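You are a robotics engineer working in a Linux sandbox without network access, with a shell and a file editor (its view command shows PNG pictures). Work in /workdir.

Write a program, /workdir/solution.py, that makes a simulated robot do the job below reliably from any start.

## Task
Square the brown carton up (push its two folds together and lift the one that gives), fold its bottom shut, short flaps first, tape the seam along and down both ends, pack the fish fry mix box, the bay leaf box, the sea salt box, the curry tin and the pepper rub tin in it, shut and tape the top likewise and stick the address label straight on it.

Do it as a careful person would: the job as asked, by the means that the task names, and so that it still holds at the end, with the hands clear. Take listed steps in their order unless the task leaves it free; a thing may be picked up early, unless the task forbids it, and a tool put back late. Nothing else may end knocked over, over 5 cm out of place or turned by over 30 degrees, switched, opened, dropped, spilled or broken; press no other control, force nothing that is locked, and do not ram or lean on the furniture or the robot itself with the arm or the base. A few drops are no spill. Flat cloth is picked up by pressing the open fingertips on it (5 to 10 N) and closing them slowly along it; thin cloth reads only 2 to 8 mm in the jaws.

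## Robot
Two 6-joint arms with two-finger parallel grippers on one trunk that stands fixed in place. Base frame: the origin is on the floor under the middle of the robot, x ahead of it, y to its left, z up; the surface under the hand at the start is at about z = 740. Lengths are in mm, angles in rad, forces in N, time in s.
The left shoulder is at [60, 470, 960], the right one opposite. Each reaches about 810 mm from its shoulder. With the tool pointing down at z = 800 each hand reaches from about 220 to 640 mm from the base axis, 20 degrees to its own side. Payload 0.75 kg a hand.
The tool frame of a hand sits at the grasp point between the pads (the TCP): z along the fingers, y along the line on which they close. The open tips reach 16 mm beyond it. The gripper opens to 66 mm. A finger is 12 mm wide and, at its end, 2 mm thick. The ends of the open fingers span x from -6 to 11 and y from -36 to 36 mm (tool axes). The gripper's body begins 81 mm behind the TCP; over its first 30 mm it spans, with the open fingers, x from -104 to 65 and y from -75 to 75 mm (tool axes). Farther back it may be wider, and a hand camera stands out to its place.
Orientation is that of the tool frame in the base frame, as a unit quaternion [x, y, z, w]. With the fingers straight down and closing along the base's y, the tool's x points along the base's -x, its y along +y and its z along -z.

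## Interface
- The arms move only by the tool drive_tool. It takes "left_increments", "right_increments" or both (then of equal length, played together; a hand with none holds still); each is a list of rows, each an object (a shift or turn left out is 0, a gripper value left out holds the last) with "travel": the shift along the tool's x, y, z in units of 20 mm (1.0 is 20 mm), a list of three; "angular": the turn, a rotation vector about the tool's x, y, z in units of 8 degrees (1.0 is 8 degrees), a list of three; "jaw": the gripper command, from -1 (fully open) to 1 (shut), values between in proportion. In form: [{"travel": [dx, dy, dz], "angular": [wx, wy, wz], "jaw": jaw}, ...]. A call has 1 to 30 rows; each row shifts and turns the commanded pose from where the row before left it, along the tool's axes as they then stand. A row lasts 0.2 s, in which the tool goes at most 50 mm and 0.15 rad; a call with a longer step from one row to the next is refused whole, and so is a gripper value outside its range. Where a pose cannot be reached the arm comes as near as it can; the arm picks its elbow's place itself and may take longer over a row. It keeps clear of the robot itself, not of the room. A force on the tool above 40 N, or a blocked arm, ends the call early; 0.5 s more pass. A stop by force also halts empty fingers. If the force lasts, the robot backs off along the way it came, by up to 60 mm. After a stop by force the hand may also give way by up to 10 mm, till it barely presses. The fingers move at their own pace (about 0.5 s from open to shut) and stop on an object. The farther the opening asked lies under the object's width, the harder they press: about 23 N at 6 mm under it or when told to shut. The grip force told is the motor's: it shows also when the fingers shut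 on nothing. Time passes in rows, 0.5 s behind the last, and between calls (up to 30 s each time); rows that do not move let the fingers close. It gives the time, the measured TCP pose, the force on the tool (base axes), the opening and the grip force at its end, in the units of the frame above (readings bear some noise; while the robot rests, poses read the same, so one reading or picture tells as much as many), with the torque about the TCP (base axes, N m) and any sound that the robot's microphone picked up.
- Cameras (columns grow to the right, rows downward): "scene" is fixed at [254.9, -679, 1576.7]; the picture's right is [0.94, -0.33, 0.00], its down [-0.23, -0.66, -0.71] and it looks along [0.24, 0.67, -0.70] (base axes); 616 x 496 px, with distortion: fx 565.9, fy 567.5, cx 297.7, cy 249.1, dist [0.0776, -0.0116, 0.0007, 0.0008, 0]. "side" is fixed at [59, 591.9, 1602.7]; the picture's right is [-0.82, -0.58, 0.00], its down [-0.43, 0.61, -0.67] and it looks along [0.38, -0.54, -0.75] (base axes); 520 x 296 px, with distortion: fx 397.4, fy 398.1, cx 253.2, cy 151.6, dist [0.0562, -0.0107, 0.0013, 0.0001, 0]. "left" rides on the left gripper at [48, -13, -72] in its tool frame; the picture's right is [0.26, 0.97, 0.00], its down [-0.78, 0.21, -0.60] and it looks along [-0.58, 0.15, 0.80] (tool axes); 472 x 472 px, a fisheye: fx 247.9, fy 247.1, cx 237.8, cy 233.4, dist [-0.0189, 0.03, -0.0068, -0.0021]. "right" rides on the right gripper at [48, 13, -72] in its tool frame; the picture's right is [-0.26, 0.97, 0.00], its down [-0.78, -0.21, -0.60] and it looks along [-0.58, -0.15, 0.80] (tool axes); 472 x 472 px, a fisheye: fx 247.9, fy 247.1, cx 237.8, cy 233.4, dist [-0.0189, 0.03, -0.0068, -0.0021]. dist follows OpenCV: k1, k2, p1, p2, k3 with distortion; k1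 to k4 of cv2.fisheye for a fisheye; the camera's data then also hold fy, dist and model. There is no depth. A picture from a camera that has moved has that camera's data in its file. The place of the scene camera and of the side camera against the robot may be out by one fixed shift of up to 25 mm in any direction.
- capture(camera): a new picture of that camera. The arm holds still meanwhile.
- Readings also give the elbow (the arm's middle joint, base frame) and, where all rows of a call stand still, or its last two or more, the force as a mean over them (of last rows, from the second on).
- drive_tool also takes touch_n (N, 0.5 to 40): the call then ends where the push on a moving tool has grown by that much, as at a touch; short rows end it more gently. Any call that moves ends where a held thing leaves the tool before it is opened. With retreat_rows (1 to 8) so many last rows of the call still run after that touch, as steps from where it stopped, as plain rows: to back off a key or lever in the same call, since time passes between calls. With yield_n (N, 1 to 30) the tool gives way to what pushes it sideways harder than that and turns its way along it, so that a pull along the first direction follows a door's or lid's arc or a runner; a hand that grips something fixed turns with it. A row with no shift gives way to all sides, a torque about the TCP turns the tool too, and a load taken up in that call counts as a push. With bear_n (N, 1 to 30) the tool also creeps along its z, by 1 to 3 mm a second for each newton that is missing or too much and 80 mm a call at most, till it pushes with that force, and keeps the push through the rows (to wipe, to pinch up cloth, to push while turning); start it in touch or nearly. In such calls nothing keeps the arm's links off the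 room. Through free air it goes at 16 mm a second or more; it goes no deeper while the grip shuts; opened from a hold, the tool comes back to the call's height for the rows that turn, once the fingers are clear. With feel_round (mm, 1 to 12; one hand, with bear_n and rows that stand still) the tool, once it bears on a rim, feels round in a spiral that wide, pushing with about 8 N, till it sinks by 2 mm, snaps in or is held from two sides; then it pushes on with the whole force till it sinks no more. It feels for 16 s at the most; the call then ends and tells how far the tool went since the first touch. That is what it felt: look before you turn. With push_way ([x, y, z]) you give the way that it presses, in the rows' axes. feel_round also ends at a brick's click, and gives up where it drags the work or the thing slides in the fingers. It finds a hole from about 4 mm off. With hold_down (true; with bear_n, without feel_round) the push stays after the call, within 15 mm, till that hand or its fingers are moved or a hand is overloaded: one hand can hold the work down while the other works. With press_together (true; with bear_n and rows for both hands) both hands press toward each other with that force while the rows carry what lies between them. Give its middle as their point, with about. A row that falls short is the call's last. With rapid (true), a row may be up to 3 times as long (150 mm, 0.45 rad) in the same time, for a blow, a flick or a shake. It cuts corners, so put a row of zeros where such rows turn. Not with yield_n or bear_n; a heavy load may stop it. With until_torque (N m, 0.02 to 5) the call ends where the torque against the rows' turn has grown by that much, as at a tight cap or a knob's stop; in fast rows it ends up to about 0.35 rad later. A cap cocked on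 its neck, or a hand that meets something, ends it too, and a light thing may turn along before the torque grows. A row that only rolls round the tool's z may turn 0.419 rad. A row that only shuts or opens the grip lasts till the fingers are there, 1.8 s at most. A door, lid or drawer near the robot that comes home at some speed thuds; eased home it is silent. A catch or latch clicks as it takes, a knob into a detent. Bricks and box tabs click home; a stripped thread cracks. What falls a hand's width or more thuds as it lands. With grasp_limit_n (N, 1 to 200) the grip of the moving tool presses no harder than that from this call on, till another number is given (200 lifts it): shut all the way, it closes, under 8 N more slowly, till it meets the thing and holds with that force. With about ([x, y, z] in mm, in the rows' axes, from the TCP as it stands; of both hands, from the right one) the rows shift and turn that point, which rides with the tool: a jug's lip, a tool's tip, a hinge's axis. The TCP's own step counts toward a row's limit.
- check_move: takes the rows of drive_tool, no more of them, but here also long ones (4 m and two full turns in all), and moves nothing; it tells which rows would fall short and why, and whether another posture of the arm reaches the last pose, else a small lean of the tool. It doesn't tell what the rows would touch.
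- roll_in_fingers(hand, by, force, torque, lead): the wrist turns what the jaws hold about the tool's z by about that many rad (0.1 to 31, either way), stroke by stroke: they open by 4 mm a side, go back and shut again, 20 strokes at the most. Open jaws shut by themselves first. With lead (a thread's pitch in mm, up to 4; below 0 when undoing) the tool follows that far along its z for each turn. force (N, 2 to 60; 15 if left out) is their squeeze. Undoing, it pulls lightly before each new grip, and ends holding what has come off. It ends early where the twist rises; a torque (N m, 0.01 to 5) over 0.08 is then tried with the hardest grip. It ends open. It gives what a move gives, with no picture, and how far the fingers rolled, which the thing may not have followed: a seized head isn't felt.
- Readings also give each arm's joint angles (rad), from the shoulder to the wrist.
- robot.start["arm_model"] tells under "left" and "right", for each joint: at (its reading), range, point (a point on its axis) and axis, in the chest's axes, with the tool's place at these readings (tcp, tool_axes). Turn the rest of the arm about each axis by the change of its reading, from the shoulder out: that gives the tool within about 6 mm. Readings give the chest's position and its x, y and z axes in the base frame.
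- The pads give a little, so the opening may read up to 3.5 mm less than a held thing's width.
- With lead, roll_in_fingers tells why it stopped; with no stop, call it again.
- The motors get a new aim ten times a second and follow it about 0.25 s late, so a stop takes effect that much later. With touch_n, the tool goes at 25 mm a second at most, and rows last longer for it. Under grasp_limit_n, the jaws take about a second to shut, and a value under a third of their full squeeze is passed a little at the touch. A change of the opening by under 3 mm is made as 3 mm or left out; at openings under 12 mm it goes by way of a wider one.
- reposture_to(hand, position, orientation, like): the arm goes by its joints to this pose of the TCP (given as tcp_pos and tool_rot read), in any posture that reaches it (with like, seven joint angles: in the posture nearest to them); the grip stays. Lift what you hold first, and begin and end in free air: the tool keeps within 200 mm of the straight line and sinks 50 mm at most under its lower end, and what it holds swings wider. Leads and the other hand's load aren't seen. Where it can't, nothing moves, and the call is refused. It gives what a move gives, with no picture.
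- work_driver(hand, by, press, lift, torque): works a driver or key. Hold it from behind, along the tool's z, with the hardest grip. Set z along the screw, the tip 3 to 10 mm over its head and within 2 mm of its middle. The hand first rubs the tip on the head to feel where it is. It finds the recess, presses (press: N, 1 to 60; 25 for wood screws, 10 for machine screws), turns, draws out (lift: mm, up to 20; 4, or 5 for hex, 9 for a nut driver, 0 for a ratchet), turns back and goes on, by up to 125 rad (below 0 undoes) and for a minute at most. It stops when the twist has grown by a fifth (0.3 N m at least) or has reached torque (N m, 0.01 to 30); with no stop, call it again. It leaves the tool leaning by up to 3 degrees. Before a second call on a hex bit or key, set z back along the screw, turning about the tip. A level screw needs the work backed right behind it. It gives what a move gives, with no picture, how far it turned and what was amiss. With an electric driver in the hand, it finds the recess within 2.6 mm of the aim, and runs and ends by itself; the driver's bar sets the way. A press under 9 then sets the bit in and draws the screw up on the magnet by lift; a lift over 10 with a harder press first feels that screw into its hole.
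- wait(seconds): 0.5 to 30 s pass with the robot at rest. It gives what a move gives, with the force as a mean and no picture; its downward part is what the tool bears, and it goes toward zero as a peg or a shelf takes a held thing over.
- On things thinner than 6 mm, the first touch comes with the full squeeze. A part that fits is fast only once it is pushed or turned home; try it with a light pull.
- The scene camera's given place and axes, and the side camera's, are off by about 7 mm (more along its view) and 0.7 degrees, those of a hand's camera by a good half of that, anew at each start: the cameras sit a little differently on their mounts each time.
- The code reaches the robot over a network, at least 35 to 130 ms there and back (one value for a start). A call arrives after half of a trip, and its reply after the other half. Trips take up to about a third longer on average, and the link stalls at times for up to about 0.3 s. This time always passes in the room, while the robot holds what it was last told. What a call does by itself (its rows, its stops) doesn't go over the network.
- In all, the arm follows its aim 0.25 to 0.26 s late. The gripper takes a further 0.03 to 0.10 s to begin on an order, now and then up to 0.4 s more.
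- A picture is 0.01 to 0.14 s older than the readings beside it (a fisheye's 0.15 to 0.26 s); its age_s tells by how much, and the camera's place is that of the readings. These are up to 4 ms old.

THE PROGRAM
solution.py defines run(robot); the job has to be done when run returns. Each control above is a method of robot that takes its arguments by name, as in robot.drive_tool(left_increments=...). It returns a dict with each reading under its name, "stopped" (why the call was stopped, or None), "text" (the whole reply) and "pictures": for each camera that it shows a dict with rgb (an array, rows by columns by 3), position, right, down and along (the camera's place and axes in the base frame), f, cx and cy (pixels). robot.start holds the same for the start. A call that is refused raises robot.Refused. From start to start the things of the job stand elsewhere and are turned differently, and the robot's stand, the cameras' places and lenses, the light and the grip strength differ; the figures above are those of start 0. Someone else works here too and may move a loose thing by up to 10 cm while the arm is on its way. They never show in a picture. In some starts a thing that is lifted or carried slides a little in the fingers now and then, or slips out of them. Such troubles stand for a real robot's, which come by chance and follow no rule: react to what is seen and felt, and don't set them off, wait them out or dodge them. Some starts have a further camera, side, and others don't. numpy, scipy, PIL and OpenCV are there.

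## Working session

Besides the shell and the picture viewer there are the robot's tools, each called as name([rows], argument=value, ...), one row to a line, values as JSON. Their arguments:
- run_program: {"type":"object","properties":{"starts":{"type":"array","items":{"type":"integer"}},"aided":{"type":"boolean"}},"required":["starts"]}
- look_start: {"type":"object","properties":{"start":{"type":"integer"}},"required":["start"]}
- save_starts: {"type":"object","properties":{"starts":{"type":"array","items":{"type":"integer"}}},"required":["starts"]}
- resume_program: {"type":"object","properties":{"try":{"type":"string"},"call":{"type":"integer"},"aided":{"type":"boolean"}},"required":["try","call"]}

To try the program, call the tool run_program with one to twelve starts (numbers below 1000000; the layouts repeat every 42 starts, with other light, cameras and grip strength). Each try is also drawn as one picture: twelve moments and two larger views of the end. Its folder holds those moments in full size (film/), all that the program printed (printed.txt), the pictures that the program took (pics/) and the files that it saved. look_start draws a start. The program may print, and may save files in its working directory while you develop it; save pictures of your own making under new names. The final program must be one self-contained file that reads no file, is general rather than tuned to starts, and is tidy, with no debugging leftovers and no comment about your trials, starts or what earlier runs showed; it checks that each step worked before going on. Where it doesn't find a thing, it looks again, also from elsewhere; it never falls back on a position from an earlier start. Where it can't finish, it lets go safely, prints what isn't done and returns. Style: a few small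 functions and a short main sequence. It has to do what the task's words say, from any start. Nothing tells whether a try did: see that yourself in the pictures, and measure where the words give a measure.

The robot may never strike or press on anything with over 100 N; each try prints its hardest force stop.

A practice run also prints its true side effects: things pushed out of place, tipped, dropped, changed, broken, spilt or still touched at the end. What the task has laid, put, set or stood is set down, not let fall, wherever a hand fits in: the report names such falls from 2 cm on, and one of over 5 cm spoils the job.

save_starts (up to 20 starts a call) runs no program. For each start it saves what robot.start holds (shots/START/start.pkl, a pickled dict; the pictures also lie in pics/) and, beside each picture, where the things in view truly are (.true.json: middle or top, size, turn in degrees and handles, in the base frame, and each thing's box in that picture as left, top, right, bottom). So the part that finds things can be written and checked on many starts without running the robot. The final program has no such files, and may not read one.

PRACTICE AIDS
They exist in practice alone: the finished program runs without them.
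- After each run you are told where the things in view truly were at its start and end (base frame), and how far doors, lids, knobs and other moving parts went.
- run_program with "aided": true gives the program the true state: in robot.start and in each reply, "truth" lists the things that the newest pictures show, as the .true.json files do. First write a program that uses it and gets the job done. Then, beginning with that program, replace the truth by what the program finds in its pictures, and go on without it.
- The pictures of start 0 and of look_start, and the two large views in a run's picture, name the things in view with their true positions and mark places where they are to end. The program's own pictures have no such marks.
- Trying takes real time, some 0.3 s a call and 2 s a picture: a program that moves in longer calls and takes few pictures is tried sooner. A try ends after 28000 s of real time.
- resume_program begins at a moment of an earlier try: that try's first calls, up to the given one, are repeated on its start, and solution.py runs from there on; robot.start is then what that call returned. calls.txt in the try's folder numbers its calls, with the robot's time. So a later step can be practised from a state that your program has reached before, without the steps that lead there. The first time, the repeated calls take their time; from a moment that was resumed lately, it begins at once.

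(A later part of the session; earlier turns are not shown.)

```bash
cd /workdir; wc -l src/*.py; ls exp tools; ls runs | tail -20
```

```text
   89 src/00_geometry.py
  212 src/10_arm.py
   84 src/20_vision.py
  108 src/25_match.py
  131 src/30_calibrate.py
   92 src/35_find.py
   99 src/40_square.py
   79 src/45_flaps.py
   58 src/48_carry.py
  165 src/50_gun.py
  148 src/60_pack.py
   52 src/90_main.py
  134 src/dev.py
 1451 total
exp:
all.py
fing.py
fl1.py
fl10.py
fl11.py
fl2.py
fl3.py
fl4.py
fl5.py
fl6.py
fl7.py
fl8.py
fl9.py
gr1.py
gr2.py
gt.py
gun1.py
gun2.py
gun3.py
gun4.py
gun5.py
keep.py
pk1.py
pk2.py
pk3.py
sq1.py
sq10.py
sq11.py
sq12.py
sq13.py
sq14.py
sq15.py
sq16.py
sq17.py
sq18.py
sq19.py
sq2.py
sq20.py
sq21.py
sq3.py
sq4.py
sq5.py
sq6.py
sq7.py
sq8.py
sq9.py
sqa.py
t1.py
t2.py
t3.py
t4.py
t5.py
touch.py
tp1.py
tp2.py
tp3.py
tp4.py
tp5.py
tp6.py
tp7.py
tp8.py
tp9.py
tph.py
vi1.py
w1.py
w2.py
w3.py
w4.py
x0.py

tools:
build.py
calls.py
cam.py
clear.py
crop.py
dry.py
dry_more.py
ed.py
flip.py
gs2.py
gunsearch.py
idan.py
idfit.py
idmodel.py
kin.py
last.sh
lay.py
lib.py
ls_shots.py
mont.py
pics.sh
t_a.py
t_b.py
t_c.py
t_d.py
t_e.py
t_f.py
tab.py
tops.py
079_start26
079_start29
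080_start54
080_start68
080_start71
080_start77
080_start80
081_start54
081_start71
081_start77
082_start71
083_start71
084_start43
084_start47
084_start54
084_start61
084_start63
084_start70
085_start71
086_start71
```

```bash
cd /workdir; cat src/00_geometry.py src/10_arm.py
```

```text
"""Set up, pack, tape and label a carton with two arms."""
import re
from collections import namedtuple

import cv2
import numpy as np
from scipy.ndimage import map_coordinates
from scipy.optimize import least_squares
from scipy.spatial.transform import Rotation

X, Y, Z = np.eye(3)
DEG = np.pi / 180
TABLE = 740.0


class Failed(Exception):
    """A step did not work and cannot be put right."""


# ---------------------------------------------------------------- geometry

def unit(v):
    return np.asarray(v, float) / np.linalg.norm(v)


def rot(vector):
    return cv2.Rodrigues(np.array(vector, float))[0]


def rotvec(R):
    return Rotation.from_matrix(R[:3, :3]).as_rotvec()


def pose(p=(0, 0, 0), R=np.eye(3)):
    T = np.eye(4)
    T[:3, :3], T[:3, 3] = R, p
    return T


def shift(x=0.0, y=0.0, z=0.0):
    return pose((x, y, z))


def turn(axis, angle, about=(0, 0, 0)):
    R = rot(np.asarray(axis, float) * angle)
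    return pose(about - R @ about, R)


def inv(T):
    return pose(-T[:3, :3].T @ T[:3, 3], T[:3, :3].T)


def apply(T, points):
    return np.asarray(points, float) @ T[:3, :3].T + T[:3, 3]


def placed(x, y, yaw, z=TABLE):
    return pose((x, y, z), rot(Z * yaw))


def yaw_of(T):
    return np.arctan2(T[1, 0], T[0, 0])


def wrap(angle, period=2 * np.pi):
    return (angle + period / 2) % period - period / 2


def tool(p, along, closing, point=(0, 0, 0)):
    """Tool pose with the fingers `along`, closing along `closing` and the tool's `point` at p."""
    z = unit(along)
    y = unit(closing - z * (z @ closing))
    R = np.column_stack([np.cross(y, z), y, z])
    return pose(p - R @ point, R)


def between(A, B, t):
    R = A[:3, :3] @ rot(rotvec(inv(A) @ B) * t)
    return pose(A[:3, 3] + t * (B - A)[:3, 3], R)


def gap(A, B):
    """Distance and angle between two poses."""
    return np.linalg.norm((A - B)[:3, 3]), np.linalg.norm(rotvec(inv(A) @ B))


def skew(v):
    return np.array([[0, -v[2], v[1]], [v[2], 0, -v[0]], [-v[1], v[0], 0]])


# ---------------------------------------------------------------- arms

LOW = np.array([-3.054, -1.815, 0.035, -3.054, -1.833, -3.054])
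HIGH = np.array([3.054, 1.222, 3.107, 3.054, 2.199, 3.054])
UPPER_ARM, ELBOW_SET, FOREARM, HAND = np.hypot(60, 300), np.arctan2(60, 300), 300.0, 199.7
REST = np.array([0.6, 0.4, 1.6, 0.0, 1.2, 0.0])
STIFFNESS = np.array([72, 130, 200, 41, 60, 20]) * 1000.0
# Spread of the calibration terms: joint zeros, joint scales, droop, base shift and tilt, camera shift and tilt.
SPREAD = np.r_[np.array([0.6, 0.6, 0.6, 2, 2, 2]) * DEG, [0.5 * DEG] * 6, [0.2 * DEG] * 4,
               [3.0] * 3, [0.3 * DEG] * 3, 2.5, 2.5, 6.0, [0.4 * DEG] * 3]


class Arm:
    """One arm: kinematics, its calibration and the pose that it was last told."""

    def __init__(self, name, side, reply):
        self.name, self.side = name, side
        self.shoulder = np.array([60.0, 470.0 * side, 960.0])
        self.terms = np.zeros(len(SPREAD))
        self.update(reply)
        self.aim = self.read

    def update(self, reply):
        def value(key):
            return np.array(reply[f"{self.name}_{key}"], float)
        self.read = pose(value("tcp_pos"), Rotation.from_quat(value("tool_rot")).as_matrix())
        self.q = np.delete(value("joint angles"), 2)
        self.force, self.opening = value("contact_force"), float(value("opening"))

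    def chain(self, q):
        """Tool pose, and a point and the axis of each joint."""
        R, points, axes = np.eye(3), [self.shoulder], []
        links = ((0, 0, 0), (60, 0, 300), (0, 0, FOREARM), (0, 0, 0), (0, 0, 0), (0, 0, HAND))
        roll = -self.side * Z
        for angle, axis, link in zip(q, (roll, Y, Y, roll, Y, roll), links):
            axes.append(R @ axis)
            R = R @ rot(axis * angle)
            points.append(points[-1] + R @ link)
        return pose(points[-1], R), np.array(points[:-1]), np.array(axes)

    def solve(self, T, flipped=False):
        """Joint angles for a tool pose, or None beyond the arm's reach."""
        w = T[:3, 3] - HAND * T[:3, 2] - self.shoulder
        c = (w @ w - UPPER_ARM ** 2 - FOREARM ** 2) / (2 * UPPER_ARM * FOREARM)
        if abs(c) > 1:
            return None
        yaw, bend, s = np.arctan2(w[1], w[0]), np.arccos(c), -1 if flipped else 1
        lean = np.arctan2(np.hypot(w[0], w[1]), w[2]) - np.arctan2(FOREARM * np.sin(bend), UPPER_ARM + FOREARM * c)
        M = (rot(Z * yaw) @ rot(Y * (lean + bend))).T @ T[:3, :3]
        return np.array([-self.side * yaw, lean - ELBOW_SET, bend + ELBOW_SET,
                         -self.side * np.arctan2(s * M[1, 2], s * M[0, 2]), s * np.arccos(np.clip(M[2, 2], -1, 1)),
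                         -self.side * np.arctan2(s * M[2, 1], -s * M[2, 0])])

    def slack(self, T):
        """How far (rad) a pose stays from joint limits, full stretch and a straight wrist."""
        q = self.solve(T)
        if q is None:
            return -1.0
        return min((q - LOW).min(), (HIGH - q).min(), q[2] - 0.4, q[4] - 0.2)

    def midway(self, first, last, t):
        """Tool pose part t of the way between two sets of joint angles, drawn onto the straight line."""
        q = first + t * (last - first)
        target = between(self.chain(first)[0], self.chain(last)[0], t)[:3, 3]
        for _ in range(3):
            T, points, axes = self.chain(q)
            J = np.cross(axes[:3], T[:3, 3] - points[:3])
            q[:3] += np.linalg.solve(J @ J.T + 60 ** 2 * np.eye(3), J @ (target - T[:3, 3]))
            q[2] = max(q[2], min(first[2], last[2], 0.6))
        return self.chain(q)[0]

    def basis(self, q):
        """Effect of each calibration term on the tool (shift at the TCP, turn), without the camera's terms."""
        T, points, axes = self.chain(q)
        J = np.vstack([np.cross(axes, T[:3, 3] - points).T, axes.T])
        masses = ((0.8, 0.3 * points[1] + 0.7 * points[2], 2), (0.75, (points[2] + points[3]) / 2, 4),
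                  (0.85, apply(T, (-8, 0, -115)), 6))
        load = np.array([sum(np.cross(p - points[j], -0.00981 * m * Z) @ axes[j] for m, p, n in masses if j < n)
                         for j in range(6)])
        base = np.block([[np.eye(3), -skew(T[:3, 3] - self.shoulder)], [np.zeros((3, 3)), np.eye(3)]])
        return np.hstack([J, J * (q - REST), (J * load)[:, 1:5], base])

    def corrected(self, read, q):
        """True tool pose for a pose that the motors read."""
        error = self.basis(q) @ self.terms[:-6]
        return pose(read[:3, 3] + error[:3], rot(error[3:]) @ read[:3, :3])

    def as_read(self, T):
        """Pose that the motors read when the tool truly is at T."""
        read = T
        for _ in range(2):
            q = self.solve(read)
            if q is None:
                raise Failed(f"the {self.name} arm cannot reach {np.round(T[:3, 3])}")
            error = self.basis(q) @ self.terms[:-6]
            read = pose(T[:3, 3] - error[:3], rot(-error[3:]) @ T[:3, :3])
        return read

    def pressing(self, T, force, at=None):
        """Goal at which the soft joints make the tool, held back at T, push with `force` (at a point, or its TCP)."""
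        q = self.solve(T)
        if q is None:
            return T
        _, points, axes = self.chain(q)
        bend = np.cross(axes, (T[:3, 3] if at is None else at) - points) @ force / STIFFNESS
        return pose(T[:3, 3] + bend @ np.cross(axes, T[:3, 3] - points), rot(bend @ axes) @ T[:3, :3])

    @property
    def pose(self):
        return self.corrected(self.read, self.q)

    @property
    def goal(self):
        """True pose that belongs to the commanded one."""
        return self.corrected(self.aim, self.q)


def path(goals):
    """From a list of goals for each arm to a list for each arm."""
    return {arm: [goal[arm] for goal in goals] for arm in goals[0]}


def jaw_for(opening):
    return float(np.clip(1 - opening / 33.0, -1, 1))


class Rig:
    """The robot: moves in true poses of the base frame, and takes pictures."""

    def __init__(self, robot):
        self.robot, self.reply, self.sounds = robot, robot.start, []
        self.left, self.right = Arm("left", 1, robot.start), Arm("right", -1, robot.start)
        self.arms = (self.left, self.right)
        self.fixed = {name: np.eye(4) for name in ("scene", "side") if name in robot.start["pictures"]}

    def note(self, reply):
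        self.reply = reply
        self.sounds += re.findall("[a-z]+", str(reply.get("heard") or ""))
        for arm in self.arms:
            arm.update(reply)
        return reply["stopped"]

    def play(self, aims, openings=None, **options):
        """Send one commanded pose per row for each arm in `aims`. Returns whether a touch ended it."""
        for first in range(0, len(next(iter(aims.values()))), 30):
            rows = {}
            for arm, path in aims.items():
                rows[arm.name + "_increments"] = part = []
                for T in path[first:first + 30]:
                    step, arm.aim = inv(arm.aim) @ T, T
                    part.append({"travel": list(step[:3, 3] / 20), "angular": list(rotvec(step) / (8 * DEG))})
                if openings and arm in openings:
                    part[0]["jaw"] = jaw_for(openings[arm])
            stopped = self.note(self.robot.drive_tool(**rows, **options))
            if stopped or "out of reach" in self.reply["text"]:
                for arm in self.arms if stopped else aims:
                    arm.aim = arm.read
                if stopped and "as was asked" in stopped:
                    return True
                raise Failed(stopped or "a pose is out of reach")
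        return False

    def move(self, ways, speed=150, openings=None, **options):
        """Go straight through the waypoints of each arm (equally many), at `speed` mm/s at most."""
        ways = {arm: [arm.aim] + [arm.as_read(T) for T in (way if isinstance(way, list) else [way])]
                for arm, way in ways.items()}
        aims = {arm: [] for arm in ways}
        for k in range(1, len(next(iter(ways.values())))):
            gaps = np.max([gap(way[k - 1], way[k]) for way in ways.values()], axis=0)
            count = int(np.ceil(max(gaps[0] / (0.2 * speed), gaps[1] / min(0.14, speed / 900), 1e-3)))
            for arm, way in ways.items():
                aims[arm] += [between(way[k - 1], way[k], (i + 1) / count) for i in range(count)]
        return self.play(aims, openings, **options)

    def swing(self, goals, openings=None):
        """Go straight to a pose of each arm while its wrist's joints turn evenly."""
        ends = {arm: (arm.solve(arm.aim), arm.solve(arm.as_read(T))) for arm, T in goals.items()}
        count = 2
        while True:
            aims = {arm: [arm.midway(a, b, t) for t in np.linspace(0, 1, count + 1)] for arm, (a, b) in ends.items()}
            worst = np.max([gap(A, B) for way in aims.values() for A, B in zip(way, way[1:])], axis=0)
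            need = max(worst[0] / 42, worst[1] / 0.14)
            if need <= 1:
                return self.play({arm: way[1:] for arm, way in aims.items()}, openings)
            count = int(count * need) + 1

    def settle(self, goals, within=1.2):
        """Take out what friction and droop leave between the tools and their goals."""
        for _ in range(4):
            aims = {}
            for arm, T in goals.items():
                off, angle = gap(arm.pose, T)
                if off > within or angle > 0.8 * DEG:
                    step = inv(arm.pose) @ T
                    aims[arm] = [arm.aim @ between(np.eye(4), step, min(0.9, 30 / off, 0.12 / angle))]
            if not aims:
                return
            self.play(aims)

    def lift(self, height, *arms, **options):
        self.move({arm: shift(z=height) @ arm.goal for arm in arms}, **options)

    def grip(self, openings, **options):
        return self.play({arm: [arm.aim] * 3 for arm in openings}, openings, **options)

    def look(self, camera):
        """A new picture of a fixed camera (by name) or of an arm's camera."""
        name = camera if isinstance(camera, str) else camera.name
        view = View(self.robot.capture(camera=name)["pictures"][name])
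        return view.moved(self.fixed[name] @ view.T) if name in self.fixed else view.on(camera)
```

```bash
cd /workdir; cat src/60_pack.py src/90_main.py
```

```text
# ---------------------------------------------------------------- packing
# Item frame: origin in the middle of its foot, x along its long side. The gripper only just fits into the box, so it
# leans to reach the far end and tilts to reach the sides; an item is set down on an edge and then lies flat.

FLOOR = -44.5
Item = namedtuple("Item", "name size colour")
Slot = namedtuple("Slot", "x y offset lean tilt")
CURRY, PEPPER = Item("curry tin", (53, 53, 40), ORANGE), Item("pepper rub tin", (53, 53, 40), RED)
BAY, SALT = Item("bay leaf box", (70, 50, 30), GREEN), Item("sea salt box", (70, 45, 35), BLUE)
FISH = Item("fish fry mix box", (115, 55, 40), YELLOW)
ITEMS, TINS = (BAY, FISH, SALT, CURRY, PEPPER), (CURRY, PEPPER)
SLOTS = (Slot(-76, -50, 0, 34, 24), Slot(-10, -54, 0, 13, 24), Slot(66, -51, -22, -4, 24),
         Slot(-48, 42, 14, 19, 19), Slot(62, 42, -16, 0, 19))


def item_shape(item):
    if item in TINS:
        return Shape(drum(19.5 * Z, 25.8, 39, item.colour), f"the {item.name}", 0.45)
    band = [Face(np.array([0, 20.5, 40.2]), 57.5 * X, 7 * Y, RED)] if item is FISH else []
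    return Shape(block(item.size[2] / 2 * Z, item.size, item.colour) + band, f"the {item.name}", 0.45)


def sight_item(views, item, near):
    """The best fit of an item on patches of its colour and size, the nearer to a point the better, or None."""
    grid = np.stack(np.meshgrid(np.arange(200, 820, 4.0), np.arange(60, 640, 4.0), TRAY + item.size[2] - 8), -1)[:, :, 0]
    seen = sum(view.sample(view.likeness(item.colour) * view.tones[..., 3], view.project(grid)) for view in views)
    radius, shape = np.sqrt(item.size[0] * item.size[1]) / 8, item_shape(item)
    response = cv2.GaussianBlur(seen, (0, 0), 0.5 * radius) - 1.3 * cv2.GaussianBlur(seen, (0, 0), 1.5 * radius)
    response *= np.exp(-(np.linalg.norm(grid[..., :2] - near, axis=-1) / 270) ** 4)
    peaks = (response == cv2.dilate(response, np.ones((15, 15)))) & (response >= 0.4 * response.max())
    fits = [match(views, shape, placed(x, y, yaw * DEG, TRAY), (10, 10, 0, 0, 0, 0 if item in TINS else 25))
            for x, y, _ in grid[peaks][np.argsort(-response[peaks])[:3]] for yaw in range(0, 1 if item in TINS else 360, 90)]
    place, quality = max(fits, key=lambda fit: fit[1], default=(None, 0))
    return place if quality > shape.least else None


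def find_items(rig, items, near):
    places, views = {}, []
    for k, (x, y) in enumerate(((340, 330), (450, 300), (400, 200), (420, 450))):
        views += views_from(rig, {rig.left: gaze(np.array([x, y, 1130.0]), (1.7 * x - 150, y, TRAY), np.pi, 0.2)})
        for item in [item for item in items if item not in places and k > 0]:
            place = sight_item(views, item, np.mean([T[:2, 3] for T in places.values()] or [near], axis=0))
            if place is not None:
                places[item] = place
        if len(places) == len(items):
            return places
    raise Failed("not found: " + ", ".join(item.name for item in items if item not in places))


def item_grip(item, slot):
    along = (-np.sin(slot.lean * DEG), 0, -np.cos(slot.lean * DEG))
    return tool(np.array([slot.offset, 0, item.size[2] - 12]), along, -Y, (4, 0, 10))


def picking_pose(arm, item, place, grip):
    """The most upright way to reach an item. Tilted jaws tip it on an edge as they close."""
    turns = np.arange(0, 360, 15 if item in TINS else 180) * DEG
    for tilts in ((0,), (-8, 8), (-15, 15), (-22, 22)):
        options = [place @ turn(Z, a) @ shift(z=-0.3 * abs(b)) @ turn(X, b * DEG, (item.size[2] - 14) * Z) @ grip
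                   for a in turns for b in tilts]
        best = max(options, key=lambda T: min(arm.slack(T), arm.slack(T @ shift(z=-90))))
        if arm.slack(best) > 0.2:
            break
    return best


def pick(rig, item, guess, grip):
    """Take an item and lift it."""
    arm = rig.left
    place = close_in(rig, arm, item_shape(item), guess, lambda at: picking_pose(arm, item, at, grip) @ shift(z=-90))
    goal = picking_pose(arm, item, place, grip)
    rig.move({arm: goal @ shift(z=-35)})
    rig.settle({arm: goal @ shift(z=-35)}, 2.5)
    rig.move({arm: goal}, 60)
    rig.settle({arm: goal}, 2)
    rig.grip({arm: 0})
    if abs(arm.opening - item.size[1] + 2) > 5:
        raise Failed(f"the {item.name} is not in the hand")
    rig.move({arm: [shift(z=50) @ goal, shift(z=70) @ goal @ shift(z=-50)]}, 100)


def fetch(rig, item, guess, grip):
    """Pick an item. Where it has been moved or slips out of the fingers, look for it again."""
    for _ in range(3):
        try:
            return pick(rig, item, guess, grip)
        except Failed as trouble:
            print(f"{trouble}; looking for the {item.name} again")
            rig.grip({rig.left: 66})
            rig.move({rig.left: rig.left.goal @ shift(z=-60)})
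            guess = find_items(rig, [item], guess[:2, 3])[item]
    return pick(rig, item, guess, grip)


def over_slot(item, slot, height, inward=0.0):
    """Tool pose in the box frame that holds an item over its slot."""
    side, rise = np.sign(slot.y), max(height - 135, 0)
    T = shift(slot.x + 0.3 * rise, slot.y - side * inward, FLOOR + height)
    return T @ turn(X, side * slot.tilt * DEG, (0, -side * item.size[1] / 2, 0)) @ turn(Y, 0.1 * rise * DEG) @ item_grip(item, slot)


def lower_in(rig, box, item, slot):
    """Lower the held item to the floor of the box. The gripper's rail enters one end after the other, with a sidestep.
    Returns whether it got there."""
    def down(height, inward=0.0):
        return {arm: box @ shift(-slid[0], 0, -slid[2]) @ over_slot(item, slot, height, inward)}

    arm, grip, middle = rig.left, item_grip(item, slot), item.size[2] / 2 * Z
    slid = apply(grip @ inv(held(rig, arm, item_shape(item), grip, (4, 1.5, 4, 2, 6, 2))), middle) - middle
    mouth = 143 + slid[2] - apply(over_slot(item, slot, 0), (25, -75 * np.sign(slot.y), -77))[2]
    rig.move(down(150, 8))
    rig.settle(down(150, 8), 2.5)
    for height, inward in (mouth + 65, 2), (mouth + 30, 0), (mouth + 3, 10), (mouth - 22, 10):
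        rig.move(down(height, inward), 80)
        if (arm.pose - down(height, inward)[arm])[2, 3] > 12:
            return False
    for force in 7, 10:
        rig.move(down(-10), 25, touch_n=force)
        print("   set", apply(inv(box), arm.pose[:3, 3]) - apply(inv(box), down(0)[arm][:3, 3]), arm.force)
        if (arm.pose - down(0)[arm])[2, 3] < 8:
            break
    return True


def set_in(rig, box, item, slot):
    arm = rig.left
    rig.swing({arm: pose((380, 240, 1020), (box @ over_slot(item, slot, 230))[:3, :3])})
    for _ in range(3):
        seen = find_box(rig, box, OPEN, [rig.right])
        box = seen if gap(seen, box)[0] > 10 else box
        rig.swing({arm: box @ over_slot(item, slot, 230)})
        down = lower_in(rig, box, item, slot)
        if down:
            rig.grip({arm: min(item.size[1] + 12, 66)})
        rig.move({arm: [box @ over_slot(item, slot, height) for height in (100, 150, 230)]}, 100)
        if down:
            return box
    raise Failed(f"the {item.name} does not go into the box")


def pack(rig, job):
    places = find_items(rig, ITEMS, (510, 330))
    tins = sorted(TINS, key=lambda tin: -np.linalg.norm(places[tin][:3, 3] - rig.left.shoulder))
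    for item, slot in zip((*tins, BAY, FISH, SALT), SLOTS):
        fetch(rig, item, places[item], item_grip(item, slot))
        job.box = find_box(rig, set_in(rig, job.box, item, slot), OPEN)


# ---------------------------------------------------------------- the job

def look_round(rig, job):
    job.flat = calibrate(rig, find_flat(rig, placed(400, -100, -90 * DEG)))
    job.spot = np.array([np.clip(apply(job.flat, (-85, 0, 0))[0] + 70, 365, 415), -100])
    job.gun = job.gun_home = find(rig, GUN, placed(*apply(job.flat, (-85, 0, 0))[:2] + (18, -400), 0), [rig.right])


def make_room(rig, job):
    job.gun = slide_gun(rig, job.gun, parking_place(rig.right, job.flat, job.gun))


def fold_shut(rig, job):
    fold_flaps(rig, job.box)
    box = find_box(rig, job.box, FOLDED)
    job.box = carry_box(rig, box, placed(min(job.spot[0], 400), -125 if box[2, 3] > TOP_UP else -100, 143 * DEG, box[2, 3]), FOLDED)


def tape_shut(rig, job):
    shut_long_flaps(rig, job.box)
    job.box = find_box(rig, job.box, SHUT, [rig.right])
    hold = tape_seam(rig, job.box, take_gun(rig, job.gun))
    lay_gun(rig, hold, job.gun)


def set_upright(rig, job):
    box = turn_over(rig, find_box(rig, job.box, SHUT), job.spot + (0, 20))
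    job.box = carry_box(rig, box, placed(360, -38, 106 * DEG, TOP_UP), OPEN)


def fold_top(rig, job):
    prefold(rig, find_box(rig, job.box, OPEN))
    job.box = find_box(rig, job.box, CREASED)
    fold_shut(rig, job)


def put_gun_back(rig, job):
    slide_gun(rig, job.gun, job.gun_home)


STEPS = (("looking round", look_round),
         ("making room", make_room),
         ("squaring the carton up", square_up),
         ("folding the bottom shut", fold_shut),
         ("taping the bottom", tape_shut),
         ("turning the carton over", set_upright),
         ("packing", pack),
         ("folding the top shut", fold_top),
         ("taping the top", tape_shut),
         ("putting the tape gun back", put_gun_back))
```

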